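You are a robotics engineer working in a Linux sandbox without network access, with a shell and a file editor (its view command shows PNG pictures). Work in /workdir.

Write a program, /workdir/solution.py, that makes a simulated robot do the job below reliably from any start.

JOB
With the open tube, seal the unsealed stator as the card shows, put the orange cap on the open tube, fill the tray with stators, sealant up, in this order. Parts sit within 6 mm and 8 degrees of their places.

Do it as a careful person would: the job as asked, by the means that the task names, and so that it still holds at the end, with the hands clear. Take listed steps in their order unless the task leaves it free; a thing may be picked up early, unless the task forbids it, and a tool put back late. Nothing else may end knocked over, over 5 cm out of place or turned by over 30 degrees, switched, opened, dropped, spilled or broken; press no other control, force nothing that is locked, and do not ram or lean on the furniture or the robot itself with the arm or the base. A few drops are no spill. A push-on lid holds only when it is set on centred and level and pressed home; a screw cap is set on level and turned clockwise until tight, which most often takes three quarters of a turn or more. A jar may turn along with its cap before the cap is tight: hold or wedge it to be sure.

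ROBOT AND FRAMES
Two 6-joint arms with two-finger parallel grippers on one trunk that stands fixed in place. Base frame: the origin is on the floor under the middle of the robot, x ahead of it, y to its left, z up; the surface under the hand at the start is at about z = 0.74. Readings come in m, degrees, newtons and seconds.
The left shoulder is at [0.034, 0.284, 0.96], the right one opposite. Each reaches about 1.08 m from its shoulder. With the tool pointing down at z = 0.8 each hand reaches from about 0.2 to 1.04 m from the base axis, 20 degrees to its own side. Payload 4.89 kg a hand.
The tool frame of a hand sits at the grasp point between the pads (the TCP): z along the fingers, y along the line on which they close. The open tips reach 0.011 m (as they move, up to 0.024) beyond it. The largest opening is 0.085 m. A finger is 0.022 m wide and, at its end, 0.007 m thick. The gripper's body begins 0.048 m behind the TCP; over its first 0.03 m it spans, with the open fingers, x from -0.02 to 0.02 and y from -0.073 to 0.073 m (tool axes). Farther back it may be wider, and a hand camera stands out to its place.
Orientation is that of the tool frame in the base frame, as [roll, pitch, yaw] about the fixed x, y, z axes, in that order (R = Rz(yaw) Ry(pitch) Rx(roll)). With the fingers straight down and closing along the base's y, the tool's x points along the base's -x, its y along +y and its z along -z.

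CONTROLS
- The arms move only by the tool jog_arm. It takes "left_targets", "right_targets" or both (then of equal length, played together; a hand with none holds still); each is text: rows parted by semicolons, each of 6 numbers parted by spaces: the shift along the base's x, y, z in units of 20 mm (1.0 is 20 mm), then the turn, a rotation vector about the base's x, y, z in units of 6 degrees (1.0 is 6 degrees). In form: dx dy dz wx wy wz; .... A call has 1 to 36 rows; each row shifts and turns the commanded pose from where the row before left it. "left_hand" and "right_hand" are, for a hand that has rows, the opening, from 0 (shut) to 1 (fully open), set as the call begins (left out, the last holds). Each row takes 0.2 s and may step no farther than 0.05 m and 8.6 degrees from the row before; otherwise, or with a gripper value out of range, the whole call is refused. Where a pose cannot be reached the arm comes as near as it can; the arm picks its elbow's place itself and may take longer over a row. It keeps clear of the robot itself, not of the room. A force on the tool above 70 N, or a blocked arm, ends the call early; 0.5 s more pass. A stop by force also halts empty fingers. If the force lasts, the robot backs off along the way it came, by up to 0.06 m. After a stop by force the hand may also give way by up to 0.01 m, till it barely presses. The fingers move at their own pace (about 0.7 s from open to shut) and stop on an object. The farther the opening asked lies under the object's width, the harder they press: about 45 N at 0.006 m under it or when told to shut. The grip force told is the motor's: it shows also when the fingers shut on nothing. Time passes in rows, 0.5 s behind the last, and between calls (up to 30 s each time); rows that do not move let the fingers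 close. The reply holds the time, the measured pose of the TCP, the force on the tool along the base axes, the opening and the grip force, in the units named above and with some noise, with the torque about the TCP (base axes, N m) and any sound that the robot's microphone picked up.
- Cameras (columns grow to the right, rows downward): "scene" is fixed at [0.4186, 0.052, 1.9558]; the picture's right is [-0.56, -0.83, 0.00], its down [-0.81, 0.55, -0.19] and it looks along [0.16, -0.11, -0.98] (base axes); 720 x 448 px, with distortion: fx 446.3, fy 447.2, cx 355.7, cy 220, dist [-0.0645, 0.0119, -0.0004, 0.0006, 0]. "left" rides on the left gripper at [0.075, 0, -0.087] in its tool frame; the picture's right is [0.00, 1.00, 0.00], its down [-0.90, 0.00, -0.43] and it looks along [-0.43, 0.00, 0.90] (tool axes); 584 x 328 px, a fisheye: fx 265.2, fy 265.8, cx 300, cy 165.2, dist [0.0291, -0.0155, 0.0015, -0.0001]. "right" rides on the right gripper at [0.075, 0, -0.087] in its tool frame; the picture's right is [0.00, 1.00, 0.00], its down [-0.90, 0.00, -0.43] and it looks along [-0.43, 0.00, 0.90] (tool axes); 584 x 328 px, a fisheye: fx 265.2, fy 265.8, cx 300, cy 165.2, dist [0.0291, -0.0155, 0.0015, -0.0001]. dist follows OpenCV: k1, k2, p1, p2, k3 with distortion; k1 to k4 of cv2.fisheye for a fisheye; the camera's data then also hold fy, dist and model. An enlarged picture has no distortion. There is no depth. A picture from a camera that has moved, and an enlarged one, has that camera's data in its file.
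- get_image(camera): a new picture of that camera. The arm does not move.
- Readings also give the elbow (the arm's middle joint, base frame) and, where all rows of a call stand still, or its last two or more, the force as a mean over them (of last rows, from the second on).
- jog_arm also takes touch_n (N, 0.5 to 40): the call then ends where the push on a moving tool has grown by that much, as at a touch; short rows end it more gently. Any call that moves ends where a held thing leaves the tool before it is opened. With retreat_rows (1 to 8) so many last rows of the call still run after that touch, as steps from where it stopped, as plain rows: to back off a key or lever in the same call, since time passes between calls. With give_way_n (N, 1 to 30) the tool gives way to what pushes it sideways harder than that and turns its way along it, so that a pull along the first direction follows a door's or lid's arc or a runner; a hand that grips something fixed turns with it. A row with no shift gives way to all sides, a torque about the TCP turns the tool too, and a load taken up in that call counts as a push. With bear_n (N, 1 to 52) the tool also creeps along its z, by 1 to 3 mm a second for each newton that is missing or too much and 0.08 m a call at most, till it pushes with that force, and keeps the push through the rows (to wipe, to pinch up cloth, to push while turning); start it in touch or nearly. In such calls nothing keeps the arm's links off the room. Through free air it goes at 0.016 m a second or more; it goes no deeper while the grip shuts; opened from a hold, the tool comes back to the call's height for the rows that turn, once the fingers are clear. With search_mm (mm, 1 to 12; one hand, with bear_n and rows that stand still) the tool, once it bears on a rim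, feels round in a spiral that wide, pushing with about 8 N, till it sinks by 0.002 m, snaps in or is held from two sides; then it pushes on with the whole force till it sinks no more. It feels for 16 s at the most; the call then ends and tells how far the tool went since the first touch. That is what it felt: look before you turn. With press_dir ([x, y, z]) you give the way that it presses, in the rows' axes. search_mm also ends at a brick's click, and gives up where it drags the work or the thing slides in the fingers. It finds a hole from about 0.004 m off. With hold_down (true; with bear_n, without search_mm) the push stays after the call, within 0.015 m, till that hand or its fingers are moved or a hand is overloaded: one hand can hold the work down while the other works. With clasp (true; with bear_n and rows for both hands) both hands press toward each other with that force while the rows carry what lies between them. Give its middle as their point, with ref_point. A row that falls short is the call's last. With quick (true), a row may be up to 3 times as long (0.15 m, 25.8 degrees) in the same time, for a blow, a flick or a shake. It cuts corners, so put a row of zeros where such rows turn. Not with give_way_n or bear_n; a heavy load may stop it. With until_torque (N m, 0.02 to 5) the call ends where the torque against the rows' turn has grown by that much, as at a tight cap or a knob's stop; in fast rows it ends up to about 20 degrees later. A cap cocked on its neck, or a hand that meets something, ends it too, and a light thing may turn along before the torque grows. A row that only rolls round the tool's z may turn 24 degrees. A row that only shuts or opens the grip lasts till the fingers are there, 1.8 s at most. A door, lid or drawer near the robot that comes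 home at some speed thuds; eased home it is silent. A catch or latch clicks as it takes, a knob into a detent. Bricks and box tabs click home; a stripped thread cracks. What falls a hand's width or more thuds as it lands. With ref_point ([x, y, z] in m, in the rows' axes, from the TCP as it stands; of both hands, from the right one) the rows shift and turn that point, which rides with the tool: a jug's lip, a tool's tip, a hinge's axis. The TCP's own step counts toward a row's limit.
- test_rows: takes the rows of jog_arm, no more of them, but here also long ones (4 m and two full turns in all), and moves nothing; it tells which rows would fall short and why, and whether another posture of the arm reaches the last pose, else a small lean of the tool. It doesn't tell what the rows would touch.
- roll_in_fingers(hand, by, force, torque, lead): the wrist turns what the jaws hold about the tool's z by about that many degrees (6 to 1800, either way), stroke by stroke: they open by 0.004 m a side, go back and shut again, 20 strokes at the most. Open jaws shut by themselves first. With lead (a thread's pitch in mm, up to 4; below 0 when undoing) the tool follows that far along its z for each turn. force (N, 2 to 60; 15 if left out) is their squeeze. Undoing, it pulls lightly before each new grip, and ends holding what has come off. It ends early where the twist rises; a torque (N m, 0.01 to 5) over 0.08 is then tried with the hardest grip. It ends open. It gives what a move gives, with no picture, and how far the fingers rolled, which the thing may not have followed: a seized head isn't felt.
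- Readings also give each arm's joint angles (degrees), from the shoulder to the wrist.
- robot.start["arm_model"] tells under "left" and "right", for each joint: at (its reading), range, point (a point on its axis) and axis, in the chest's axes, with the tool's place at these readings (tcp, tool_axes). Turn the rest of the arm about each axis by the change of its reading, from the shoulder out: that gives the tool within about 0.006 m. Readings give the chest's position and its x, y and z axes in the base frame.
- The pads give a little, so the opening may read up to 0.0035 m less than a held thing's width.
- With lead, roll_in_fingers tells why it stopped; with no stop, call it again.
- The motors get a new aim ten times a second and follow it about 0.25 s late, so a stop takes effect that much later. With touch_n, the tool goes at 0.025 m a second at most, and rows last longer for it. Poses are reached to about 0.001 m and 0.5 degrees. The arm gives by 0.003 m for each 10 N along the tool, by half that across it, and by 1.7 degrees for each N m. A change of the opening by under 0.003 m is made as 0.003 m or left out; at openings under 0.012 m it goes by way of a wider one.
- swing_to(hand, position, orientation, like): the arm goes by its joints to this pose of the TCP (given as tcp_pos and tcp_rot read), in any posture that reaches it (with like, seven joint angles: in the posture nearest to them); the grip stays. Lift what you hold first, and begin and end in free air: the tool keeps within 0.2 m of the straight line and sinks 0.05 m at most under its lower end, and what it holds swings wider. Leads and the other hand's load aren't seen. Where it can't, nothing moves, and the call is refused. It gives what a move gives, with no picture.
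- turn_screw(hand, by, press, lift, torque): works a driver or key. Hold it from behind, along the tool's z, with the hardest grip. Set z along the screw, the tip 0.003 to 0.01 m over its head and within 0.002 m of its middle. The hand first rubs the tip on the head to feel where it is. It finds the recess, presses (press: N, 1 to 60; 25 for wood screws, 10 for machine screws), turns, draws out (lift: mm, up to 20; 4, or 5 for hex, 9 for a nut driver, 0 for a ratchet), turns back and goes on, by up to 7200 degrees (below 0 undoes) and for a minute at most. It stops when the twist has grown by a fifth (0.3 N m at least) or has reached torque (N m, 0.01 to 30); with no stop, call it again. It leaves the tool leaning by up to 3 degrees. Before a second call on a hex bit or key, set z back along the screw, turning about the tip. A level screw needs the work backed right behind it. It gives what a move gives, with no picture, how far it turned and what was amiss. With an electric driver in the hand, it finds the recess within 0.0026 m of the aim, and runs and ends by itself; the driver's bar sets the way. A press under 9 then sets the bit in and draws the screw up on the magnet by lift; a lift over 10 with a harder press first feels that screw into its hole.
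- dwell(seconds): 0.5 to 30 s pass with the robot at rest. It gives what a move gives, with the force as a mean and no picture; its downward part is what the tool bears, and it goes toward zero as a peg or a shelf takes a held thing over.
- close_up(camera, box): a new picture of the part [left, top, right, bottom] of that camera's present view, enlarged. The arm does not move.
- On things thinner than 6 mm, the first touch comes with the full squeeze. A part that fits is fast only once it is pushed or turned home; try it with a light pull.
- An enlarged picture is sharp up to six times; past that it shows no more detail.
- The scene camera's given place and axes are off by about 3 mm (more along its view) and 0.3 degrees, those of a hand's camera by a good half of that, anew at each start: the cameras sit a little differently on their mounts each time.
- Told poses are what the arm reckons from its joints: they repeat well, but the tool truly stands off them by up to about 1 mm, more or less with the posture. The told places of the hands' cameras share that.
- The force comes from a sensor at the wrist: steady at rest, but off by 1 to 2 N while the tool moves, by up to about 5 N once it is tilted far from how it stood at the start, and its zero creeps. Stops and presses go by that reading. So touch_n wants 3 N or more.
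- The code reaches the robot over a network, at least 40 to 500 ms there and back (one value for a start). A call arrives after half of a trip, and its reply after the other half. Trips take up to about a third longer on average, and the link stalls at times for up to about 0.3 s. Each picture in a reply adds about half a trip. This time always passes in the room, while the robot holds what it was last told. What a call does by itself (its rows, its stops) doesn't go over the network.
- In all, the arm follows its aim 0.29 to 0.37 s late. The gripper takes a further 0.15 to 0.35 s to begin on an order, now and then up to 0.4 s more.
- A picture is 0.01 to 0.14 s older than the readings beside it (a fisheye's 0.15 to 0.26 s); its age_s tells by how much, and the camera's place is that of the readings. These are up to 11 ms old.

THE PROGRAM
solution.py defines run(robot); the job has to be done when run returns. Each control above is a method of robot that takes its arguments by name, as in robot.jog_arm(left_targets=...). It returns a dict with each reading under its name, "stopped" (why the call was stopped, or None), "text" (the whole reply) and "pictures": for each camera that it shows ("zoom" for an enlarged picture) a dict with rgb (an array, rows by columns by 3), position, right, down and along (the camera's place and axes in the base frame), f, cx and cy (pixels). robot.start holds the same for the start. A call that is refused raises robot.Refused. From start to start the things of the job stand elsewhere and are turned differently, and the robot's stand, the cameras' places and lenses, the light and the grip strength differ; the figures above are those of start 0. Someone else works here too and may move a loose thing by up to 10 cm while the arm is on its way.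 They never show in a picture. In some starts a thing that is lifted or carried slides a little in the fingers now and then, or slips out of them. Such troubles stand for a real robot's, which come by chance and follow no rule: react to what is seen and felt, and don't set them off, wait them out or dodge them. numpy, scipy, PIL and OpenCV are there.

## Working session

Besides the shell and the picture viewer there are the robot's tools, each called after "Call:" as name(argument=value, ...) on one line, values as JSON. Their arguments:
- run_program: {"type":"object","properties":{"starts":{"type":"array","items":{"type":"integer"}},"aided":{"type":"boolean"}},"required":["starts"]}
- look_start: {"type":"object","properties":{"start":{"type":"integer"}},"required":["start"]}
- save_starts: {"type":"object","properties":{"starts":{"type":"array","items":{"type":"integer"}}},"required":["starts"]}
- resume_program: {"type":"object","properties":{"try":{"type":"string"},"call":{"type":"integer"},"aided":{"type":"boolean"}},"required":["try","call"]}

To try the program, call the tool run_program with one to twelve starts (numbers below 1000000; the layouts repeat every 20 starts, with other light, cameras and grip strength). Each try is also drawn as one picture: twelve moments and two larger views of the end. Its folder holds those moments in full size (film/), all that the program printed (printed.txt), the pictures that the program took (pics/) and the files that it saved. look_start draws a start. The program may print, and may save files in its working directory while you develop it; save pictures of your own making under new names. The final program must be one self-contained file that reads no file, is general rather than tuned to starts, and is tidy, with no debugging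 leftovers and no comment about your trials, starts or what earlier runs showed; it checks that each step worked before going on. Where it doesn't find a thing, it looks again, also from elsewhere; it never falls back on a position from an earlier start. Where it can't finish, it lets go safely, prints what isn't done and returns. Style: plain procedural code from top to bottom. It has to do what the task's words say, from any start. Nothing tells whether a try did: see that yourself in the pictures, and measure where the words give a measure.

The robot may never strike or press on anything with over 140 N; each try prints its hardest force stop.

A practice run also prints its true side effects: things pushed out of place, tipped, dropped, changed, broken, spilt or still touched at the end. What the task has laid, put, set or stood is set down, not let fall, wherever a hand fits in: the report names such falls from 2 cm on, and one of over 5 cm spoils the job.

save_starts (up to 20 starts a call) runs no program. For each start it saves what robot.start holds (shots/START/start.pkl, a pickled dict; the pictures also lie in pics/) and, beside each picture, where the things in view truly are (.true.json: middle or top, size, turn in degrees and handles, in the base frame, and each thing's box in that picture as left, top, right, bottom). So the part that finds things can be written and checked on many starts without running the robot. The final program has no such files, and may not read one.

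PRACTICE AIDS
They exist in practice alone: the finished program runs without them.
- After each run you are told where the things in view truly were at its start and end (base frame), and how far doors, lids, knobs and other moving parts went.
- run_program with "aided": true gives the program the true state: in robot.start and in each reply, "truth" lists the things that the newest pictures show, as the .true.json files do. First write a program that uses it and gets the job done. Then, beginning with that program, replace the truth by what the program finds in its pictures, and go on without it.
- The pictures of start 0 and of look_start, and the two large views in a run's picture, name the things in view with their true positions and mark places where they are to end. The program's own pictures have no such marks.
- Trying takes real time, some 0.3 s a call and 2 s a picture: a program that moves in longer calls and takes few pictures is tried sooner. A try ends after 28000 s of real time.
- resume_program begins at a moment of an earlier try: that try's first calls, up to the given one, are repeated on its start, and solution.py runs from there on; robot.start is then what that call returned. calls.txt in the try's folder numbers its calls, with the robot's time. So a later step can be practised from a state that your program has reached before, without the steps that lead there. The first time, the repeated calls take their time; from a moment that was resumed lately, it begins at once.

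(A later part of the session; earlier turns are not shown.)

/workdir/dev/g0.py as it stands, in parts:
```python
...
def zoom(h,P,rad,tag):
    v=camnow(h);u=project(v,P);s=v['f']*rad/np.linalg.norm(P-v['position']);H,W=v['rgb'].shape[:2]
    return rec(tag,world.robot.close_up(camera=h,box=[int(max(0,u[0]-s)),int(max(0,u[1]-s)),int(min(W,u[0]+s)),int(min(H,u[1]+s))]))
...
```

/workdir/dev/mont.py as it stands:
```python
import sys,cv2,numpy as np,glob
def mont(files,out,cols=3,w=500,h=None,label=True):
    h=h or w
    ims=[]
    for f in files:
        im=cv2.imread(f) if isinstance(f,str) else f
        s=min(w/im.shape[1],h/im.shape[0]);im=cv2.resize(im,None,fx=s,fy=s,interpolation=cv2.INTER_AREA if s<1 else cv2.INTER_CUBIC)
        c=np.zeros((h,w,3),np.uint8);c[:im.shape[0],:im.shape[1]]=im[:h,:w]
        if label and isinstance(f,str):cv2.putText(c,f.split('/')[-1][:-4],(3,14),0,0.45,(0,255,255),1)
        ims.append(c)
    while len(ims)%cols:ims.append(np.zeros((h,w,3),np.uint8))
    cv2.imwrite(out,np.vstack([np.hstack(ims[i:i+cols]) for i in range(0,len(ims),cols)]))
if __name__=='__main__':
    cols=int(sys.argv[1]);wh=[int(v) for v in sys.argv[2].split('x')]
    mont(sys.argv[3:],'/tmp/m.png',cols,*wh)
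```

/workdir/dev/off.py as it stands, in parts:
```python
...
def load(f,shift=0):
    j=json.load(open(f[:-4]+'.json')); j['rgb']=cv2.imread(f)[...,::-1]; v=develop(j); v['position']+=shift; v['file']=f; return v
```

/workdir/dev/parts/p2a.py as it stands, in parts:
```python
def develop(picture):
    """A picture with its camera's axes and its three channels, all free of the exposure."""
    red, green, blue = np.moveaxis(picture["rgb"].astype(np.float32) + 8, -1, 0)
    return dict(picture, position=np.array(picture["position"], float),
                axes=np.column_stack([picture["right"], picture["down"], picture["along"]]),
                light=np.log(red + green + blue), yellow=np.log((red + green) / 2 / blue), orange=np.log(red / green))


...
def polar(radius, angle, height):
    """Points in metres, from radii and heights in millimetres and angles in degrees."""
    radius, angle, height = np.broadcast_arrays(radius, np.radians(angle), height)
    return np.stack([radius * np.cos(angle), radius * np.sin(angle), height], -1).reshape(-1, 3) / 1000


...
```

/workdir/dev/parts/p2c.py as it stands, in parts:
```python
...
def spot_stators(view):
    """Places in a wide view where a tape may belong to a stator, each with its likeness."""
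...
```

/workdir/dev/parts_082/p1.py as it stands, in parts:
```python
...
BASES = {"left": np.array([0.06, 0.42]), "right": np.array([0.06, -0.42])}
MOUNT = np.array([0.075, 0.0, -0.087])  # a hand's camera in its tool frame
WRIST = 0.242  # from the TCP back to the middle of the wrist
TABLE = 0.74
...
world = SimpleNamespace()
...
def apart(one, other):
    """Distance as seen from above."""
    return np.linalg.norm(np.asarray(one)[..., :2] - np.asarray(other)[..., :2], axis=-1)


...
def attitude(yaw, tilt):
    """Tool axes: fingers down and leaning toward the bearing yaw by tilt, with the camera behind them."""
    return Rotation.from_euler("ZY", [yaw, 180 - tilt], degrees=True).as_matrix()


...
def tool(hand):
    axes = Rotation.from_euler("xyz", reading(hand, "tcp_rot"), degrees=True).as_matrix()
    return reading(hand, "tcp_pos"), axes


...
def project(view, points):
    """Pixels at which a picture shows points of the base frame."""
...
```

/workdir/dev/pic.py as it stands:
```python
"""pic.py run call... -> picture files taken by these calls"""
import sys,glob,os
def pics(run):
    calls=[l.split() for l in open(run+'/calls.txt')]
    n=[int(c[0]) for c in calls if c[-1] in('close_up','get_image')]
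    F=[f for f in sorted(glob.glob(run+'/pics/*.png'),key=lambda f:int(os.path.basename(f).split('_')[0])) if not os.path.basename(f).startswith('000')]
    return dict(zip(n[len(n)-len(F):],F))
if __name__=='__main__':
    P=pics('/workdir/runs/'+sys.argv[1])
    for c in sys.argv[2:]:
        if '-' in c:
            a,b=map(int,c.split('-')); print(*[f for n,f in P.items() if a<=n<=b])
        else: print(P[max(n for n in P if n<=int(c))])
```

Call:
run_program(starts=[154,155,156,157,158,159,160,161,162,163,164,165])

```text
start 154: the program ran to its end; ended at 1190 s after 683 calls; force stops 0; side effects: none; picture: runs/083_start154/film.png
truly, at the start (base frame, m): open tube middle [0.401, 0.059, 0.75], turned -86.0 degrees; unsealed stator middle [0.385, -0.12, 0.753], turned 84.0 degrees; taped stator middle [0.429, 0.274, 0.753], turned 126.0 degrees; taped stator middle [0.59, 0.21, 0.753], turned -89.0 degrees; taped stator middle [0.687, 0.206, 0.753], turned 0.0 degrees; taped stator middle [0.441, 0.467, 0.753], turned 171.0 degrees; taped stator middle [0.558, 0.356, 0.753], turned -59.0 degrees; taped stator middle [0.7, 0.415, 0.753], turned 47.0 degrees; taped stator middle [0.389, -0.415, 0.753], turned -173.0 degrees; taped stator middle [0.587, -0.382, 0.753], turned 31.0 degrees; taped stator middle [0.785, -0.398, 0.753], turned 170.0 degrees; taped stator middle [0.414, -0.554, 0.753], turned -43.0 degrees; taped stator middle [0.657, -0.579, 0.753], turned -75.0 degrees; orange cap middle [0.399, -0.248, 0.76], turned -90.0 degrees; batch stator tray middle [0.66, -0.08, 0.758], turned 0.0 degrees; white plug middle [0.515, 0.58, 0.746], turned 90.0 degrees
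truly, at the end (base frame, m): open tube middle [0.4, 0.068, 0.75], turned -86.0 degrees; taped stator middle [0.54, -0.244, 0.754], turned -172.0 degrees; unsealed stator middle [0.539, -0.135, 0.754], turned 84.0 degrees; taped stator middle [0.661, -0.026, 0.754], turned 126.0 degrees; taped stator middle [0.66, 0.084, 0.754], turned -148.0 degrees; taped stator middle [0.779, 0.083, 0.754], turned 29.0 degrees; taped stator middle [0.779, -0.029, 0.754], turned 173.0 degrees; taped stator middle [0.54, 0.083, 0.754], turned -58.0 degrees; taped stator middle [0.54, -0.027, 0.754], turned 46.0 degrees; taped stator middle [0.778, -0.248, 0.754], turned 31.0 degrees; taped stator middle [0.66, -0.135, 0.754], turned 169.0 degrees; taped stator middle [0.779, -0.134, 0.754], turned -44.0 degrees; taped stator middle [0.659, -0.248, 0.754], turned -16.0 degrees; yellow plug middle [0.385, 0.58, 0.746], turned 90.0 degrees; green plug middle [0.45, 0.59, 0.746], turned 90.0 degrees; white plug middle [0.515, 0.58, 0.746], turned 90.0 degrees

start 155: the program ran to its end; ended at 1011 s after 612 calls; force stops 0; side effects: none; picture: runs/083_start155/film.png
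truly, at the start (base frame, m): open tube middle [0.457, 0.067, 0.75], turned -82.0 degrees; unsealed stator middle [0.461, -0.132, 0.753], turned 179.0 degrees; taped stator middle [0.489, 0.246, 0.753], turned -10.0 degrees; taped stator middle [0.6, 0.214, 0.753], turned -88.0 degrees; taped stator middle [0.869, 0.251, 0.753], turned -71.0 degrees; taped stator middle [0.471, 0.416, 0.753], turned -163.0 degrees; taped stator middle [0.636, 0.439, 0.753], turned 149.0 degrees; taped stator middle [0.786, 0.409, 0.753], turned -114.0 degrees; taped stator middle [0.404, -0.43, 0.753], turned -54.0 degrees; taped stator middle [0.66, -0.378, 0.753], turned -173.0 degrees; taped stator middle [0.725, -0.525, 0.753], turned -81.0 degrees; taped stator middle [0.412, -0.545, 0.753], turned -2.0 degrees; taped stator middle [0.607, -0.521, 0.753], turned -135.0 degrees; orange cap middle [0.475, -0.24, 0.76], turned -86.0 degrees; batch stator tray middle [0.71, -0.08, 0.758], turned 0.0 degrees
truly, at the end (base frame, m): open tube middle [0.456, 0.069, 0.75], turned -83.0 degrees; unsealed stator middle [0.593, -0.248, 0.754], turned 179.0 degrees; taped stator middle [0.71, 0.08, 0.754], turned -101.0 degrees; taped stator middle [0.83, 0.077, 0.754], turned -85.0 degrees; taped stator middle [0.831, -0.03, 0.754], turned -71.0 degrees; taped stator middle [0.592, -0.029, 0.754], turned -158.0 degrees; taped stator middle [0.712, -0.03, 0.754], turned 150.0 degrees; taped stator middle [0.592, 0.08, 0.754], turned -114.0 degrees; taped stator middle [0.711, -0.137, 0.754], turned -55.0 degrees; taped stator middle [0.831, -0.248, 0.754], turned -172.0 degrees; taped stator middle [0.711, -0.247, 0.754], turned 23.0 degrees; taped stator middle [0.591, -0.138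, 0.754], turned -3.0 degrees; taped stator middle [0.831, -0.138, 0.754], turned -135.0 degrees; yellow plug middle [0.435, 0.58, 0.746], turned 90.0 degrees; green plug middle [0.5, 0.59, 0.746], turned 90.0 degrees; white plug middle [0.565, 0.58, 0.746], turned 90.0 degrees

start 156: the program ran to its end; ended at 1024 s after 599 calls; force stops 0; side effects: none; picture: runs/083_start156/film.png
truly, at the start (base frame, m): open tube middle [0.431, 0.009, 0.75], turned -88.0 degrees; unsealed stator middle [0.392, -0.171, 0.753], turned 87.0 degrees; taped stator middle [0.404, 0.177, 0.753], turned 107.0 degrees; taped stator middle [0.608, 0.188, 0.753], turned -145.0 degrees; taped stator middle [0.811, 0.195, 0.753], turned 154.0 degrees; taped stator middle [0.408, 0.346, 0.753], turned -159.0 degrees; taped stator middle [0.567, 0.338, 0.753], turned -91.0 degrees; taped stator middle [0.676, 0.37, 0.753], turned 154.0 degrees; taped stator middle [0.453, -0.438, 0.753], turned -174.0 degrees; taped stator middle [0.585, -0.456, 0.753], turned 98.0 degrees; taped stator middle [0.727, -0.485, 0.753], turned 89.0 degrees; taped stator middle [0.396, -0.592, 0.753], turned -42.0 degrees; taped stator middle [0.585, -0.59, 0.753], turned -150.0 degrees; orange cap middle [0.42, -0.299, 0.76], turned -92.0 degrees; batch stator tray middle [0.66, -0.13, 0.758], turned 0.0 degrees
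truly, at the end (base frame, m): open tube middle [0.423, 0.011, 0.75], turned -88.0 degrees; taped stator middle [0.543, -0.299, 0.754], turned -150.0 degrees; unsealed stator middle [0.662, -0.187, 0.754], turned 86.0 degrees; taped stator middle [0.66, -0.079, 0.754], turned 107.0 degrees; taped stator middle [0.78, 0.034, 0.754], turned -144.0 degrees; taped stator middle [0.543, -0.19, 0.754], turned 154.0 degrees; taped stator middle [0.543, -0.079, 0.754], turned -158.0 degrees; taped stator middle [0.661, 0.032, 0.754], turned 179.0 degrees; taped stator middle [0.544, 0.031, 0.754], turned 155.0 degrees; taped stator middle [0.782, -0.188, 0.754], turned -173.0 degrees; taped stator middle [0.782, -0.298, 0.754], turned 99.0 degrees; taped stator middle [0.661, -0.298, 0.754], turned 179.0 degrees; taped stator middle [0.779, -0.077, 0.754], turned -41.0 degrees; yellow plug middle [0.385, 0.53, 0.746], turned 90.0 degrees; green plug middle [0.45, 0.54, 0.746], turned 90.0 degrees; white plug middle [0.515, 0.53, 0.746], turned 90.0 degrees

start 157: the program ran to its end; ended at 927 s after 569 calls; force stops 0; side effects: none; picture: runs/083_start157/film.png
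truly, at the start (base frame, m): open tube middle [0.437, 0.172, 0.75], turned -84.0 degrees; unsealed stator middle [0.436, 0.004, 0.753], turned -18.0 degrees; taped stator middle [0.451, 0.345, 0.753], turned 137.0 degrees; taped stator middle [0.658, 0.316, 0.753], turned -82.0 degrees; taped stator middle [0.848, 0.336, 0.753], turned -28.0 degrees; taped stator middle [0.454, 0.496, 0.753], turned -71.0 degrees; taped stator middle [0.614, 0.478, 0.753], turned -30.0 degrees; taped stator middle [0.737, 0.521, 0.753], turned 76.0 degrees; taped stator middle [0.758, -0.31, 0.753], turned 52.0 degrees; taped stator middle [0.606, -0.294, 0.753], turned -56.0 degrees; taped stator middle [0.596, -0.465, 0.753], turned 108.0 degrees; taped stator middle [0.484, -0.476, 0.753], turned -173.0 degrees; taped stator middle [0.455, -0.233, 0.753], turned -102.0 degrees; orange cap middle [0.448, -0.135, 0.76], turned -88.0 degrees; batch stator tray middle [0.71, 0.02, 0.758], turned 0.0 degrees
truly, at the end (base frame, m): open tube middle [0.436, 0.175, 0.75], turned -84.0 degrees; taped stator middle [0.591, -0.148, 0.754], turned 100.0 degrees; unsealed stator middle [0.708, -0.036, 0.754], turned -19.0 degrees; taped stator middle [0.71, 0.071, 0.754], turned 136.0 degrees; taped stator middle [0.829, 0.182, 0.754], turned -79.0 degrees; taped stator middle [0.59, 0.072, 0.754], turned -28.0 degrees; taped stator middle [0.591, 0.184, 0.754], turned -71.0 degrees; taped stator middle [0.709, 0.182, 0.754], turned -121.0 degrees; taped stator middle [0.829, 0.07, 0.754], turned 76.0 degrees; taped stator middle [0.709, -0.147, 0.754], turned 143.0 degrees; taped stator middle [0.828, -0.147, 0.754], turned -56.0 degrees; taped stator middle [0.829, -0.037, 0.754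], turned -178.0 degrees; taped stator middle [0.587, -0.036, 0.754], turned -103.0 degrees; yellow plug middle [0.435, 0.68, 0.746], turned 90.0 degrees; green plug middle [0.5, 0.69, 0.746], turned 90.0 degrees; white plug middle [0.565, 0.68, 0.746], turned 90.0 degrees

start 158: the program ran to its end; ended at 1164 s after 725 calls; force stops 0; side effects: none; picture: runs/083_start158/film.png
truly, at the start (base frame, m): open tube middle [0.479, -0.047, 0.75], turned -79.0 degrees; unsealed stator middle [0.484, -0.21, 0.753], turned 2.0 degrees; taped stator middle [0.481, 0.118, 0.753], turned 177.0 degrees; taped stator middle [0.588, 0.111, 0.753], turned -95.0 degrees; taped stator middle [0.881, 0.123, 0.753], turned -32.0 degrees; taped stator middle [0.566, 0.34, 0.753], turned 45.0 degrees; taped stator middle [0.706, 0.218, 0.753], turned 154.0 degrees; taped stator middle [0.952, 0.251, 0.753], turned 143.0 degrees; taped stator middle [0.531, -0.509, 0.753], turned -120.0 degrees; taped stator middle [0.653, -0.507, 0.753], turned 8.0 degrees; taped stator middle [0.776, -0.487, 0.753], turned 138.0 degrees; taped stator middle [0.518, -0.658, 0.753], turned -65.0 degrees; taped stator middle [0.719, -0.649, 0.753], turned -155.0 degrees; orange cap middle [0.513, -0.353, 0.76], turned -83.0 degrees; batch stator tray middle [0.76, -0.18, 0.758], turned 0.0 degrees
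truly, at the end (base frame, m): open tube middle [0.478, -0.045, 0.75], turned -80.0 degrees; unsealed stator middle [0.88, -0.126, 0.754], turned 1.0 degrees; taped stator middle [0.88, -0.017, 0.754], turned 177.0 degrees; taped stator middle [0.639, -0.016, 0.754], turned -66.0 degrees; taped stator middle [0.758, -0.126, 0.754], turned -32.0 degrees; taped stator middle [0.637, -0.126, 0.754], turned 45.0 degrees; taped stator middle [0.76, -0.018, 0.754], turned 64.0 degrees; taped stator middle [0.952, 0.251, 0.753], turned 143.0 degrees; taped stator middle [0.881, -0.236, 0.754], turned -121.0 degrees; taped stator middle [0.759, -0.348, 0.754], turned 98.0 degrees; taped stator middle [0.882, -0.346, 0.754], turned 138.0 degrees; taped stator middle [0.762, -0.235, 0.754], turned -65.0 degrees; taped stator middle [0.642, -0.346, 0.754], turned -156.0 degrees; yellow plug middle [0.485, 0.48, 0.746], turned 90.0 degrees; green plug middle [0.55, 0.49, 0.746], turned 90.0 degrees; white plug middle [0.615, 0.48, 0.746], turned 90.0 degrees
Not done: filling the tray (only 11 stators are seated).

start 159: the program ran to its end; ended at 1226 s after 631 calls; force stops 0; side effects: none; picture: runs/083_start159/film.png
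truly, at the start (base frame, m): open tube middle [0.422, 0.09, 0.75], turned -83.0 degrees; unsealed stator middle [0.395, -0.102, 0.753], turned 30.0 degrees; taped stator middle [0.415, 0.3, 0.753], turned -53.0 degrees; taped stator middle [0.53, 0.276, 0.753], turned -88.0 degrees; taped stator middle [0.649, 0.275, 0.753], turned 66.0 degrees; taped stator middle [0.414, 0.46, 0.753], turned -156.0 degrees; taped stator middle [0.555, 0.39, 0.753], turned -35.0 degrees; taped stator middle [0.686, 0.441, 0.753], turned 48.0 degrees; taped stator middle [0.387, -0.32, 0.753], turned 73.0 degrees; taped stator middle [0.564, -0.337, 0.753], turned 22.0 degrees; taped stator middle [0.789, -0.371, 0.753], turned -34.0 degrees; taped stator middle [0.43, -0.488, 0.753], turned -63.0 degrees; taped stator middle [0.606, -0.493, 0.753], turned 33.0 degrees; orange cap middle [0.438, -0.218, 0.76], turned -87.0 degrees; batch stator tray middle [0.66, -0.03, 0.758], turned 0.0 degrees
truly, at the end (base frame, m): open tube middle [0.419, 0.091, 0.75], turned -83.0 degrees; taped stator middle [0.538, -0.194, 0.754], turned -63.0 degrees; unsealed stator middle [0.659, -0.087, 0.754], turned 30.0 degrees; taped stator middle [0.539, 0.024, 0.754], turned -55.0 degrees; taped stator middle [0.662, 0.132, 0.754], turned -180.0 degrees; taped stator middle [0.782, 0.128, 0.754], turned 68.0 degrees; taped stator middle [0.662, 0.021, 0.754], turned -157.0 degrees; taped stator middle [0.54, 0.132, 0.754], turned -35.0 degrees; taped stator middle [0.78, 0.02, 0.754], turned 45.0 degrees; taped stator middle [0.54, -0.086, 0.754], turned 72.0 degrees; taped stator middle [0.777, -0.197, 0.754], turned 22.0 degrees; taped stator middle [0.656, -0.2, 0.754], turned 55.0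 degrees; taped stator middle [0.78, -0.088, 0.754], turned -57.0 degrees; yellow plug middle [0.385, 0.63, 0.746], turned 90.0 degrees; green plug middle [0.45, 0.64, 0.746], turned 90.0 degrees; white plug middle [0.515, 0.63, 0.746], turned 90.0 degrees

start 160: the program ran to its end; ended at 1034 s after 584 calls; force stops 0; side effects: none; picture: runs/083_start160/film.png
truly, at the start (base frame, m): open tube middle [0.429, -0.012, 0.75], turned -92.0 degrees; unsealed stator middle [0.441, -0.189, 0.753], turned -22.0 degrees; taped stator middle [0.517, 0.164, 0.753], turned 3.0 degrees; taped stator middle [0.658, 0.178, 0.753], turned -105.0 degrees; taped stator middle [0.843, 0.174, 0.753], turned 89.0 degrees; taped stator middle [0.452, 0.286, 0.753], turned -117.0 degrees; taped stator middle [0.585, 0.366, 0.753], turned -1.0 degrees; taped stator middle [0.854, 0.331, 0.753], turned 65.0 degrees; taped stator middle [0.455, -0.439, 0.753], turned -119.0 degrees; taped stator middle [0.648, -0.455, 0.753], turned 0.0 degrees; taped stator middle [0.778, -0.485, 0.753], turned -63.0 degrees; taped stator middle [0.442, -0.596, 0.753], turned -85.0 degrees; taped stator middle [0.601, -0.616, 0.753], turned 15.0 degrees; orange cap middle [0.396, -0.318, 0.76], turned -96.0 degrees; batch stator tray middle [0.71, -0.13, 0.758], turned 0.0 degrees
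truly, at the end (base frame, m): open tube middle [0.429, -0.01, 0.75], turned -92.0 degrees; taped stator middle [0.587, -0.295, 0.754], turned -86.0 degrees; unsealed stator middle [0.71, -0.186, 0.754], turned -23.0 degrees; taped stator middle [0.71, 0.034, 0.754], turned -87.0 degrees; taped stator middle [0.828, 0.032, 0.754], turned -102.0 degrees; taped stator middle [0.587, -0.187, 0.754], turned 88.0 degrees; taped stator middle [0.588, -0.077, 0.754], turned -117.0 degrees; taped stator middle [0.709, -0.079, 0.754], turned -2.0 degrees; taped stator middle [0.591, 0.031, 0.754], turned 65.0 degrees; taped stator middle [0.831, -0.078, 0.754], turned -121.0 degrees; taped stator middle [0.826, -0.298, 0.754], turned -1.0 degrees; taped stator middle [0.706, -0.298, 0.754], turned 26.0 degrees; taped stator middle [0.827, -0.188, 0.754], turned 14.0 degrees; yellow plug middle [0.435, 0.53, 0.746], turned 90.0 degrees; green plug middle [0.5, 0.54, 0.746], turned 90.0 degrees; white plug middle [0.565, 0.53, 0.746], turned 90.0 degrees

start 161: the program ran to its end; ended at 1035 s after 634 calls; force stops 0; side effects: none; picture: runs/083_start161/film.png
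truly, at the start (base frame, m): open tube middle [0.486, -0.065, 0.75], turned -94.0 degrees; unsealed stator middle [0.505, -0.228, 0.753], turned 15.0 degrees; taped stator middle [0.537, 0.23, 0.753], turned 122.0 degrees; taped stator middle [0.676, 0.222, 0.753], turned -34.0 degrees; taped stator middle [0.852, 0.21, 0.753], turned -102.0 degrees; taped stator middle [0.517, 0.378, 0.753], turned 165.0 degrees; taped stator middle [0.692, 0.348, 0.753], turned -158.0 degrees; taped stator middle [0.889, 0.347, 0.753], turned -132.0 degrees; taped stator middle [0.501, -0.477, 0.753], turned 72.0 degrees; taped stator middle [0.645, -0.477, 0.753], turned 12.0 degrees; taped stator middle [0.94, -0.445, 0.753], turned 48.0 degrees; taped stator middle [0.547, -0.606, 0.753], turned 45.0 degrees; taped stator middle [0.76, -0.589, 0.753], turned 72.0 degrees; orange cap middle [0.442, -0.369, 0.76], turned -98.0 degrees; batch stator tray middle [0.76, -0.13, 0.758], turned 0.0 degrees
truly, at the end (base frame, m): open tube middle [0.486, -0.062, 0.75], turned -93.0 degrees; unsealed stator middle [0.641, -0.298, 0.754], turned 15.0 degrees; taped stator middle [0.759, 0.033, 0.754], turned 34.0 degrees; taped stator middle [0.88, 0.034, 0.754], turned -34.0 degrees; taped stator middle [0.758, -0.076, 0.754], turned -102.0 degrees; taped stator middle [0.638, -0.187, 0.754], turned 166.0 degrees; taped stator middle [0.642, 0.034, 0.754], turned -158.0 degrees; taped stator middle [0.64, -0.077, 0.754], turned -132.0 degrees; taped stator middle [0.764, -0.185, 0.754], turned 72.0 degrees; taped stator middle [0.881, -0.298, 0.754], turned 11.0 degrees; taped stator middle [0.882, -0.078, 0.754], turned 48.0 degrees; taped stator middle [0.881, -0.188, 0.754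], turned 49.0 degrees; taped stator middle [0.763, -0.296, 0.754], turned -168.0 degrees; yellow plug middle [0.485, 0.53, 0.746], turned 90.0 degrees; green plug middle [0.55, 0.54, 0.746], turned 90.0 degrees; white plug middle [0.615, 0.53, 0.746], turned 90.0 degrees

start 162: the program ran to its end; ended at 1184 s after 657 calls; force stops 0; side effects: none; picture: runs/083_start162/film.png
truly, at the start (base frame, m): open tube middle [0.455, 0.099, 0.75], turned -82.0 degrees; unsealed stator middle [0.449, -0.102, 0.753], turned 65.0 degrees; taped stator middle [0.491, 0.265, 0.753], turned 5.0 degrees; taped stator middle [0.603, 0.311, 0.753], turned -101.0 degrees; taped stator middle [0.744, 0.267, 0.753], turned -111.0 degrees; taped stator middle [0.456, 0.432, 0.753], turned 130.0 degrees; taped stator middle [0.672, 0.47, 0.753], turned -30.0 degrees; taped stator middle [0.93, 0.38, 0.753], turned 22.0 degrees; taped stator middle [0.449, -0.309, 0.753], turned -85.0 degrees; taped stator middle [0.607, -0.37, 0.753], turned 26.0 degrees; taped stator middle [0.816, -0.365, 0.753], turned -165.0 degrees; taped stator middle [0.486, -0.439, 0.753], turned 22.0 degrees; taped stator middle [0.624, -0.548, 0.753], turned -73.0 degrees; orange cap middle [0.476, -0.208, 0.76], turned -86.0 degrees; batch stator tray middle [0.71, -0.03, 0.758], turned 0.0 degrees
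truly, at the end (base frame, m): open tube middle [0.452, 0.101, 0.75], turned -82.0 degrees; taped stator middle [0.589, -0.196, 0.754], turned -168.0 degrees; unsealed stator middle [0.709, -0.087, 0.754], turned 64.0 degrees; taped stator middle [0.588, 0.131, 0.754], turned 33.0 degrees; taped stator middle [0.711, 0.133, 0.754], turned 169.0 degrees; taped stator middle [0.83, 0.132, 0.754], turned -111.0 degrees; taped stator middle [0.71, 0.021, 0.754], turned 130.0 degrees; taped stator middle [0.828, 0.02, 0.754], turned -30.0 degrees; taped stator middle [0.591, 0.022, 0.754], turned 22.0 degrees; taped stator middle [0.586, -0.085, 0.754], turned -86.0 degrees; taped stator middle [0.828, -0.198, 0.754], turned 25.0 degrees; taped stator middle [0.707, -0.196, 0.754], turned -76.0 degrees; taped stator middle [0.828, -0.088, 0.754], turned 22.0 degrees; yellow plug middle [0.435, 0.63, 0.746], turned 90.0 degrees; green plug middle [0.5, 0.64, 0.746], turned 90.0 degrees; white plug middle [0.565, 0.63, 0.746], turned 90.0 degrees

start 163: the program ran to its end; ended at 1109 s after 585 calls; force stops 0; side effects: none; picture: runs/083_start163/film.png
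truly, at the start (base frame, m): open tube middle [0.496, 0.051, 0.75], turned -80.0 degrees; unsealed stator middle [0.487, -0.155, 0.753], turned -94.0 degrees; taped stator middle [0.517, 0.279, 0.753], turned 64.0 degrees; taped stator middle [0.644, 0.216, 0.753], turned -84.0 degrees; taped stator middle [0.906, 0.233, 0.753], turned 61.0 degrees; taped stator middle [0.615, 0.486, 0.753], turned -20.0 degrees; taped stator middle [0.662, 0.336, 0.753], turned -40.0 degrees; taped stator middle [0.855, 0.406, 0.753], turned 88.0 degrees; taped stator middle [0.625, -0.418, 0.753], turned 130.0 degrees; taped stator middle [0.811, -0.385, 0.753], turned 104.0 degrees; taped stator middle [0.838, -0.536, 0.753], turned -93.0 degrees; taped stator middle [0.495, -0.599, 0.753], turned -95.0 degrees; taped stator middle [0.668, -0.544, 0.753], turned -112.0 degrees; orange cap middle [0.525, -0.256, 0.76], turned -84.0 degrees
truly, at the end (base frame, m): open tube middle [0.496, 0.053, 0.75], turned -81.0 degrees; taped stator middle [0.64, -0.244, 0.754], turned -53.0 degrees; unsealed stator middle [0.642, -0.136, 0.754], turned -94.0 degrees; taped stator middle [0.641, 0.083, 0.754], turned 65.0 degrees; taped stator middle [0.881, 0.079, 0.754], turned -81.0 degrees; taped stator middle [0.88, -0.028, 0.754], turned 60.0 degrees; taped stator middle [0.64, -0.026, 0.754], turned -20.0 degrees; taped stator middle [0.76, 0.086, 0.754], turned -130.0 degrees; taped stator middle [0.758, -0.026, 0.754], turned 88.0 degrees; taped stator middle [0.761, -0.245, 0.754], turned -141.0 degrees; taped stator middle [0.878, -0.247, 0.754], turned 104.0 degrees; taped stator middle [0.879, -0.136, 0.754], turned -33.0 degrees; taped stator middle [0.76, -0.136, 0.754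], turned -52.0 degrees; yellow plug middle [0.485, 0.58, 0.746], turned 90.0 degrees; green plug middle [0.55, 0.59, 0.746], turned 90.0 degrees; white plug middle [0.615, 0.58, 0.746], turned 90.0 degrees

start 164: the program ran to its end; ended at 966 s after 602 calls; force stops 0; side effects: none; picture: runs/083_start164/film.png
truly, at the start (base frame, m): open tube middle [0.406, 0.021, 0.75], turned -80.0 degrees; unsealed stator middle [0.412, -0.129, 0.753], turned -4.0 degrees; taped stator middle [0.424, 0.23, 0.753], turned 31.0 degrees; taped stator middle [0.651, 0.259, 0.753], turned -77.0 degrees; taped stator middle [0.786, 0.262, 0.753], turned 147.0 degrees; taped stator middle [0.384, 0.366, 0.753], turned -65.0 degrees; taped stator middle [0.567, 0.458, 0.753], turned -71.0 degrees; taped stator middle [0.712, 0.387, 0.753], turned -176.0 degrees; taped stator middle [0.415, -0.373, 0.753], turned 91.0 degrees; taped stator middle [0.557, -0.397, 0.753], turned 44.0 degrees; taped stator middle [0.752, -0.432, 0.753], turned 133.0 degrees; taped stator middle [0.466, -0.537, 0.753], turned 126.0 degrees; taped stator middle [0.628, -0.544, 0.753], turned -159.0 degrees; orange cap middle [0.436, -0.285, 0.76], turned -84.0 degrees; batch stator tray middle [0.66, -0.08, 0.758], turned 0.0 degrees
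truly, at the end (base frame, m): open tube middle [0.405, 0.024, 0.75], turned -80.0 degrees; taped stator middle [0.541, -0.246, 0.754], turned -98.0 degrees; unsealed stator middle [0.538, -0.137, 0.754], turned 3.0 degrees; taped stator middle [0.538, -0.03, 0.754], turned 31.0 degrees; taped stator middle [0.781, 0.081, 0.754], turned -78.0 degrees; taped stator middle [0.781, -0.03, 0.754], turned 146.0 degrees; taped stator middle [0.66, -0.029, 0.754], turned -65.0 degrees; taped stator middle [0.54, 0.083, 0.754], turned -71.0 degrees; taped stator middle [0.66, 0.08, 0.754], turned 93.0 degrees; taped stator middle [0.781, -0.136, 0.754], turned 91.0 degrees; taped stator middle [0.781, -0.25, 0.754], turned 44.0 degrees; taped stator middle [0.66, -0.247, 0.754], turned -136.0 degrees; taped stator middle [0.661, -0.137, 0.754], turned 126.0 degrees; yellow plug middle [0.385, 0.58, 0.746], turned 90.0 degrees; green plug middle [0.45, 0.59, 0.746], turned 90.0 degrees; white plug middle [0.515, 0.58, 0.746], turned 90.0 degrees

start 165: the program ran to its end; ended at 1204 s after 579 calls; force stops 0; side effects: none; picture: runs/083_start165/film.png
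truly, at the start (base frame, m): open tube middle [0.514, 0.086, 0.75], turned -92.0 degrees; unsealed stator middle [0.457, -0.104, 0.753], turned -87.0 degrees; taped stator middle [0.493, 0.252, 0.753], turned 61.0 degrees; taped stator middle [0.642, 0.236, 0.753], turned -89.0 degrees; taped stator middle [0.754, 0.222, 0.753], turned 45.0 degrees; taped stator middle [0.534, 0.404, 0.753], turned 155.0 degrees; taped stator middle [0.7, 0.426, 0.753], turned 168.0 degrees; taped stator middle [0.842, 0.375, 0.753], turned 79.0 degrees; taped stator middle [0.52, -0.403, 0.753], turned 128.0 degrees; taped stator middle [0.649, -0.392, 0.753], turned 42.0 degrees; taped stator middle [0.902, -0.415, 0.753], turned -37.0 degrees; taped stator middle [0.511, -0.573, 0.753], turned 92.0 degrees; taped stator middle [0.752, -0.555, 0.753], turned -169.0 degrees; orange cap middle [0.482, -0.219, 0.76], turned -96.0 degrees; batch stator tray middle [0.76, -0.08, 0.758], turned 0.0 degrees; white plug middle [0.615, 0.58, 0.746], turned 90.0 degrees
truly, at the end (base frame, m): open tube middle [0.515, 0.089, 0.75], turned -92.0 degrees; taped stator middle [0.642, -0.246, 0.754], turned 123.0 degrees; unsealed stator middle [0.76, -0.136, 0.754], turned -87.0 degrees; taped stator middle [0.88, -0.029, 0.754], turned 60.0 degrees; taped stator middle [0.76, 0.082, 0.754], turned 147.0 degrees; taped stator middle [0.879, 0.081, 0.754], turned 47.0 degrees; taped stator middle [0.76, -0.027, 0.754], turned 155.0 degrees; taped stator middle [0.639, -0.026, 0.754], turned 168.0 degrees; taped stator middle [0.641, 0.083, 0.754], turned 79.0 degrees; taped stator middle [0.76, -0.246, 0.754], turned -142.0 degrees; taped stator middle [0.878, -0.247, 0.754], turned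 40.0 degrees; taped stator middle [0.641, -0.136, 0.754], turned -37.0 degrees; taped stator middle [0.881, -0.136, 0.754], turned -94.0 degrees; yellow plug middle [0.485, 0.58, 0.746], turned 90.0 degrees; green plug middle [0.55, 0.59, 0.746], turned 90.0 degrees; white plug middle [0.615, 0.58, 0.746], turned 90.0 degrees
```

```bash
cd /workdir && cat dev/off.py; ls runs/083_start158/pics | grep left.png | tr '\n' ' '; ls runs/083_start158/pics | grep -c png; ls -d runs/*start18 runs/*start38 runs/*start118 runs/*start138 2>/dev/null
```

```text
import sys,re,json,glob,time
sys.path.insert(0,'/workdir/dev')
import numpy as np,cv2
from pic import pics
from mont import mont
np.set_printoptions(precision=4,suppress=True,linewidth=200,legacy='1.25')
for p in 'p1 p2a p2b p2c'.split(): exec(open(f'/workdir/dev/parts/{p}.py').read())
def load(f,shift=0):
    j=json.load(open(f[:-4]+'.json')); j['rgb']=cv2.imread(f)[...,::-1]; v=develop(j); v['position']+=shift; v['file']=f; return v
000_left.png 039_left.png 359_left.png 421_left.png 437_left.png 453_left.png 469_left.png 484_left.png 486_left.png 488_left.png 504_left.png 506_left.png 508_left.png 510_left.png 642_left.png 660_left.png 662_left.png 664_left.png 666_left.png 702_left.png 720_left.png 722_left.png 724_left.png 726_left.png 761_left.png 261
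runs/027_start38
runs/046_start18
runs/047_start18
runs/050_start118
runs/073_start138
```

```bash
cd /workdir && cat > /tmp/t.py <<'EOF'
exec(open('/workdir/dev/off.py').read())
ims=[]
for n in (421,484,486,488,504,506,508,510):
    v=load(f'/workdir/runs/083_start158/pics/{n}_left.png')
    f=spot_stators(v)
    t=np.array([0.952,0.251,0.76])
    print(n,v['position'],[(p[:2].round(3),round(float(s),2)) for p,s in f if apart(p,t)<0.08], project(v,t).round())
    ims.append(v['file'])
mont(ims,'/tmp/m.png',3,584,328)
EOF
python3 /tmp/t.py; python3 - <<'EOF'
import json,glob,numpy as np
for f in sorted(glob.glob('/workdir/runs/083_start158/pics/*zoom.json')):
    n=int(f.split('/')[-1][:3])
    if 465<n<515 or 640<n<670:
        j=json.load(open(f)); p=np.array(j['position']);a=np.array(j['along']); print(n,(p+a*(p[2]-0.76)/-a[2]).round(3),p.round(3))
EOF
```

```text
421 [ 0.6142 -0.0353  1.1724] [] [436. 276.]
484 [ 0.6116 -0.0363  1.1715] [] [438. 276.]
486 [0.6101 0.1677 1.1715] [] [345. 348.]
488 [0.6918 0.1863 1.1709] [(array([0.947, 0.249]), 0.47)] [337. 314.]
504 [ 0.6125 -0.0355  1.1717] [] [437. 277.]
506 [0.6098 0.1695 1.1711] [] [345. 349.]
508 [0.6921 0.1859 1.1713] [(array([0.947, 0.249]), 0.47)] [337. 313.]
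510 [ 0.5452 -0.088   1.1713] [] [457. 350.]
466 [ 0.925 -0.017  0.76 ] [ 0.786 -0.017  0.941]
471 [0.586 0.333 0.76 ] [0.492 0.334 0.96 ]
477 [ 0.634 -0.126  0.76 ] [ 0.564 -0.124  0.906]
482 [ 0.657 -0.127  0.76 ] [ 0.562 -0.125  0.957]
491 [0.899 0.122 0.76 ] [0.793 0.123 0.955]
497 [ 0.756 -0.127  0.76 ] [ 0.679 -0.127  0.902]
502 [ 0.785 -0.126  0.76 ] [ 0.678 -0.127  0.954]
643 [ 0.712 -0.035  0.76 ] [ 0.612 -0.035  1.171]
644 [ 0.712 -0.035  0.76 ] [ 0.612 -0.035  1.171]
645 [ 0.712 -0.035  0.76 ] [ 0.612 -0.035  1.171]
646 [ 0.712 -0.035  0.76 ] [ 0.612 -0.035  1.171]
647 [ 0.712 -0.035  0.76 ] [ 0.612 -0.035  1.171]
648 [ 0.712 -0.035  0.76 ] [ 0.612 -0.035  1.171]
652 [ 0.777 -0.282  0.76 ] [ 0.679 -0.283  1.171]
653 [ 0.777 -0.283  0.76 ] [ 0.679 -0.283  1.171]
654 [ 0.777 -0.283  0.76 ] [ 0.679 -0.283  1.171]
655 [ 0.777 -0.283  0.76 ] [ 0.679 -0.283  1.171]
656 [ 0.777 -0.283  0.76 ] [ 0.679 -0.283  1.171]
657 [ 0.777 -0.283  0.76 ] [ 0.679 -0.283  1.171]
```

View /tmp/m.png

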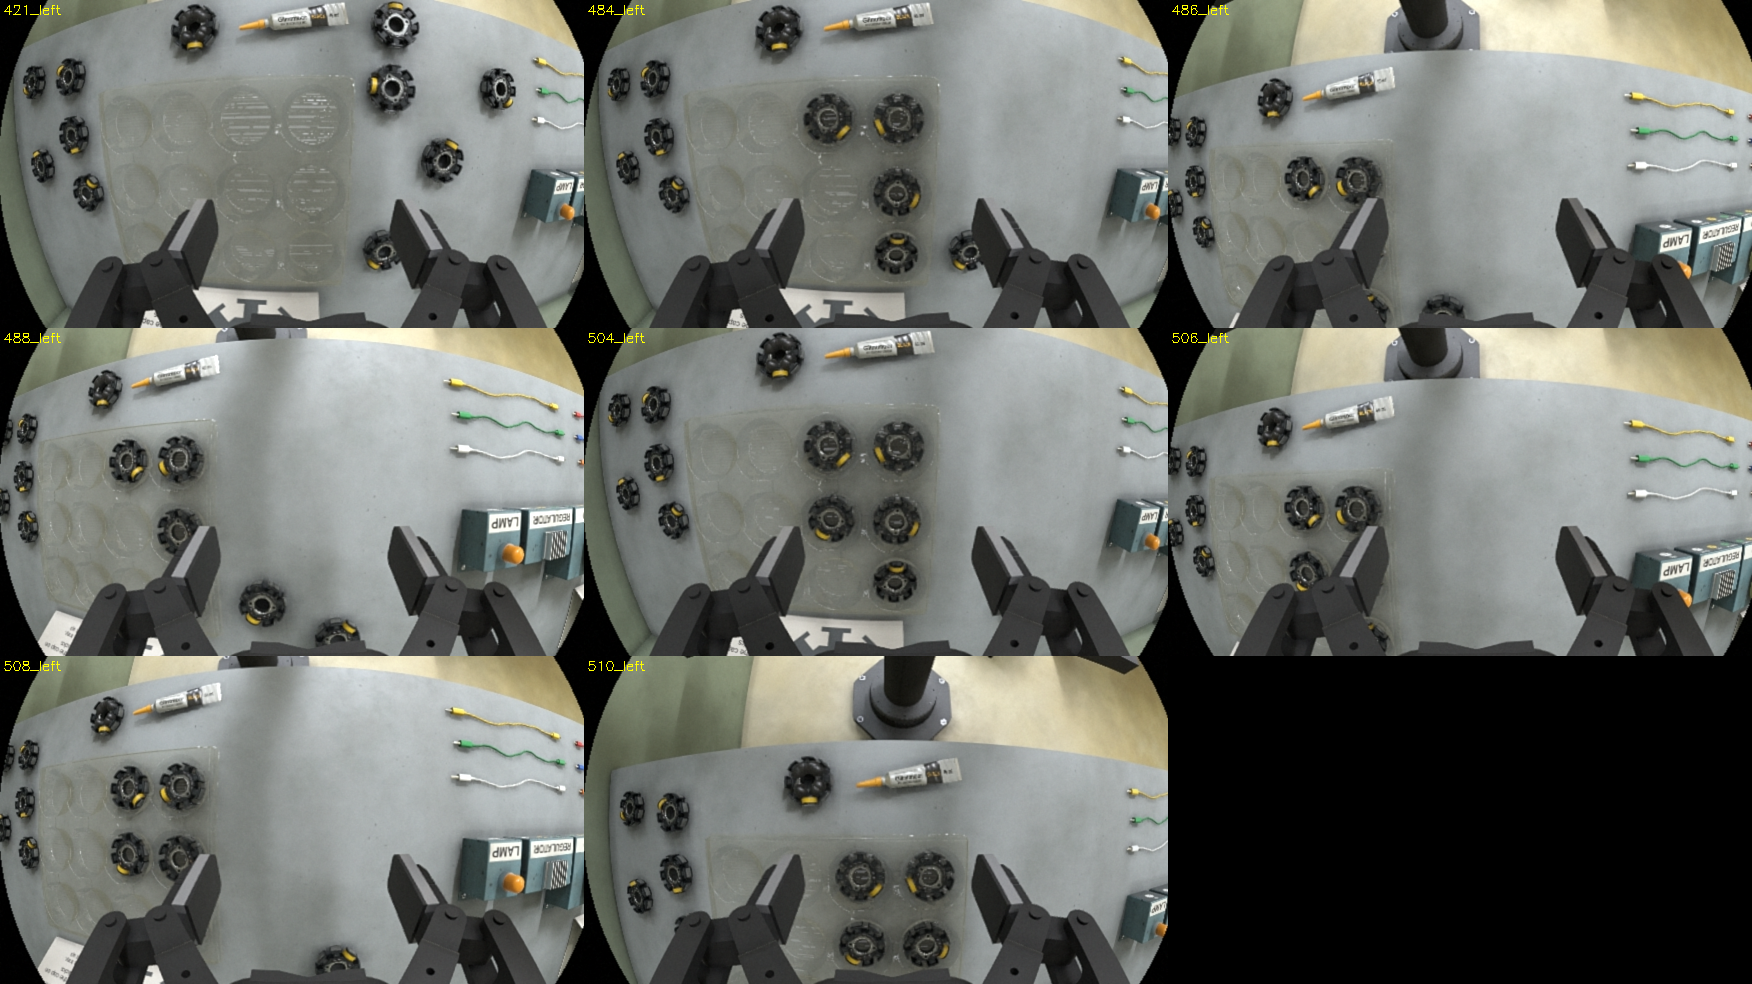

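```bash
cd /workdir && cat > /tmp/t.py <<'EOF'
exec(open('/workdir/dev/off.py').read())
import pickle
st=pickle.load(open('/workdir/shots/0/start.pkl','rb')); world.readings=st
v0=develop(st['pictures']['left']); tcp,ax=tool('left')
lens=dict(v0,position=(v0['position']-tcp)@ax,axes=ax.T@v0['axes'])
im=cv2.imread('/workdir/runs/083_start158/pics/506_left.png')
mask=np.zeros((328,584),np.uint8)
for poly in ([(200,195),(222,200),(218,240),(190,285),(215,328),(75,328),(95,258),(150,252)],[(408,195),(386,200),(390,240),(418,285),(395,328),(535,328),(515,258),(460,252)],[(240,312),(370,312),(370,328),(240,328)]):
    cv2.fillPoly(mask,[np.array(poly)],1)
cv2.imwrite('/tmp/mask.png',np.where(mask[...,None]>0,im//2+np.array([0,0,100],np.uint8),im))
def pose_of(hand,spot,tilt,wall):
    side=(-0.1,0.55) if hand=='left' else (wall+0.25,0.05)
    eye=np.array([np.clip(spot[0],0.42,0.75),np.clip(spot[1],*side),TABLE+0.43])
    A=attitude(0,tilt); t=eye-A@MOUNT
    s=(t-WRIST*A[:,2])[:2]-BASES[hand]; t[:2]-=s*max(0,1-0.8/np.linalg.norm(s))
    return t,A
def seen(hand,spot,tilt,wall,P):
    t,A=pose_of(hand,spot,tilt,wall)
    ring=P[:,None]+polar(48,np.arange(0,360,30),15)
    px=project(lens,(ring-t)@A)
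    ok=(px[...,0]>30)&(px[...,0]<560)&(px[...,1]>1)&(px[...,1]<326)
    pi=np.clip(px,0,[583,327]).astype(int)
    ok&=mask[pi[...,1],pi[...,0]]==0
    return ok.all(1)&(apart(P,t+A@MOUNT)<0.45)
def report(views):
    for hand,side in (('left',1),('right',-1)):
        tot=np.zeros(3); bad=[]
        for tx in (0.61,0.66,0.71,0.76):
            for ty in (-0.18,-0.13,-0.08,-0.03,0.02):
                wall=ty-0.615
                xs=np.arange(tx-0.33,tx+0.3,0.02); ys=np.arange(0.14,0.62,0.02) if side>0 else np.arange(-0.1,0.575,0.02)
                P=np.array([[x,ty+side*y,TABLE] for x in xs for y in ys if not (abs(y)<0.27 and x>tx+0.16)])
                P=P[apart(P,BASES[hand])<1]
                n=sum(seen(hand,np.array([tx+dx,ty+side*dy]),tl,wall,P).astype(int) for dx,dy,tl in views)
                tot+=[(n==0).mean(),(n==1).mean(),1]; bad+=list((P[n==0]-[tx,ty,0])[:,:2])
        bad=np.array(bad)
        print(hand,'unseen %.3f once %.3f'%(tot[0]/tot[2],tot[1]/tot[2]), (bad.min(0),bad.max(0),np.median(bad,0)) if len(bad) else '')
T=(-0.08,0.1,-12)
for V in ([T,(-0.15,0.35,-25),(0.1,0.35,-25),(-0.2,0,-25)],
          [T,(-0.15,0.35,-25),(0.1,0.35,0),(-0.2,0,-25)],
          [T,(-0.2,0.4,-25),(0.05,0.4,0),(-0.2,0,-25),(-0.1,0.3,0),(0.05,0,0)],
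          [T,(-0.2,0.4,-25),(0.1,0.4,0),(-0.2,0,-25),(-0.1,0.45,0),(0,0.15,0)],
          [T,(-0.2,0.45,-25),(0.1,0.45,0),(-0.2,0.05,-25),(-0.1,0.35,0),(0,0.1,0)],
          ):
    print(V); report(V)
EOF
python3 /tmp/t.py
```

```text
[(-0.08, 0.1, -12), (-0.15, 0.35, -25), (0.1, 0.35, -25), (-0.2, 0, -25)]
left unseen 0.156 once 0.254 (array([-0.03,  0.22]), array([0.29, 0.6 ]), array([0.21, 0.52]))
right unseen 0.103 once 0.212 (array([ 0.01, -0.56]), array([0.29, 0.1 ]), array([ 0.21, -0.46]))
[(-0.08, 0.1, -12), (-0.15, 0.35, -25), (0.1, 0.35, 0), (-0.2, 0, -25)]
left unseen 0.042 once 0.446 (array([-0.13,  0.26]), array([0.29, 0.6 ]), array([0.01, 0.56]))
right unseen 0.024 once 0.349 (array([-0.11, -0.56]), array([0.29, 0.1 ]), array([ 0.09, -0.52]))
[(-0.08, 0.1, -12), (-0.2, 0.4, -25), (0.05, 0.4, 0), (-0.2, 0, -25), (-0.1, 0.3, 0), (0.05, 0, 0)]
left unseen 0.017 once 0.184 (array([-0.19,  0.52]), array([0.29, 0.6 ]), array([0.25, 0.58]))
right unseen 0.011 once 0.129 (array([-0.17, -0.56]), array([ 0.29, -0.48]), array([ 0.27, -0.54]))
[(-0.08, 0.1, -12), (-0.2, 0.4, -25), (0.1, 0.4, 0), (-0.2, 0, -25), (-0.1, 0.45, 0), (0, 0.15, 0)]
left unseen 0.012 once 0.119 (array([-0.19,  0.28]), array([0.27, 0.6 ]), array([-0.15,  0.58]))
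right unseen 0.006 once 0.092 (array([-0.17, -0.56]), array([ 0.29, -0.5 ]), array([ 0.25, -0.56]))
[(-0.08, 0.1, -12), (-0.2, 0.45, -25), (0.1, 0.45, 0), (-0.2, 0.05, -25), (-0.1, 0.35, 0), (0, 0.1, 0)]
left unseen 0.008 once 0.156 (array([-0.17,  0.56]), array([0.29, 0.6 ]), array([-0.15,  0.58]))
right unseen 0.009 once 0.110 (array([-0.17, -0.56]), array([ 0.29, -0.48]), array([ 0.25, -0.54]))
```

View /tmp/mask.png

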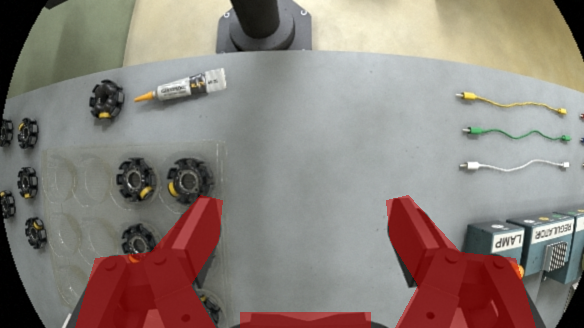

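```bash
cd /workdir && python3 - <<'EOF'
s=open('/tmp/t.py').read(); exec(s[:s.index('for V in')])
C=[(dx,dy,tl) for dx in (-0.3,-0.2,-0.1,0,0.1,0.2) for dy in (0,0.15,0.25,0.35,0.45,0.55) for tl in (-25,-12,0)]+[T]
cols=[]
for hand,side in (('left',1),('right',-1)):
  for tx in (0.61,0.66,0.71,0.76):
    for ty in (-0.18,-0.08,0.02):
        wall=ty-0.615
        xs=np.arange(tx-0.33,tx+0.3,0.025); ys=np.arange(0.14,0.62,0.025) if side>0 else np.arange(-0.1,0.575,0.025)
        P=np.array([[x,ty+side*y,TABLE] for x in xs for y in ys if not (abs(y)<0.27 and x>tx+0.16)])
        P=P[apart(P,BASES[hand])<1]
        cols.append(np.array([seen(hand,np.array([tx+dx,ty+side*dy]),tl,wall,P) for dx,dy,tl in C]))
M=np.hstack(cols).astype(int)
def cost(S):
    n=M[S].sum(0); return (n==0).mean()+0.05*(n==1).mean()
for k in (4,5,6):
    best=None
    for seed in range(6):
        S=[len(C)-1]+list(np.random.default_rng(seed).integers(len(C),size=k))
        for _ in range(3):
            for i in range(1,k+1):
                S[i]=min(range(len(C)),key=lambda c:cost(S[:i]+[c]+S[i+1:]))
        if best is None or cost(S)<cost(best): best=S
    V=[C[i] for i in best]; print(V); report(V)
EOF
```

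```text
[(-0.08, 0.1, -12), (-0.1, 0.25, -25), (0.1, 0.25, 0), (-0.2, 0.25, -25), (-0.1, 0.45, 0)]
left unseen 0.000 once 0.078 (array([0.27, 0.6 ]), array([0.27, 0.6 ]), array([0.27, 0.6 ]))
right unseen 0.001 once 0.078 (array([ 0.23, -0.54]), array([ 0.29, -0.48]), array([ 0.27, -0.5 ]))
[(-0.08, 0.1, -12), (-0.2, 0.25, -25), (0.1, 0.25, 0), (-0.1, 0.25, -25), (-0.1, 0.45, 0), (0.1, 0.55, 0)]
left unseen 0.000 once 0.009 
right unseen 0.001 once 0.016 (array([ 0.25, -0.54]), array([ 0.29, -0.5 ]), array([ 0.27, -0.5 ]))
[(-0.08, 0.1, -12), (0.1, 0.25, 0), (0.1, 0.15, 0), (0.1, 0.55, 0), (-0.1, 0.45, 0), (-0.1, 0.25, -25), (-0.2, 0.25, -25)]
left unseen 0.000 once 0.008 
right unseen 0.001 once 0.004 (array([ 0.27, -0.54]), array([ 0.29, -0.5 ]), array([ 0.28, -0.52]))
```

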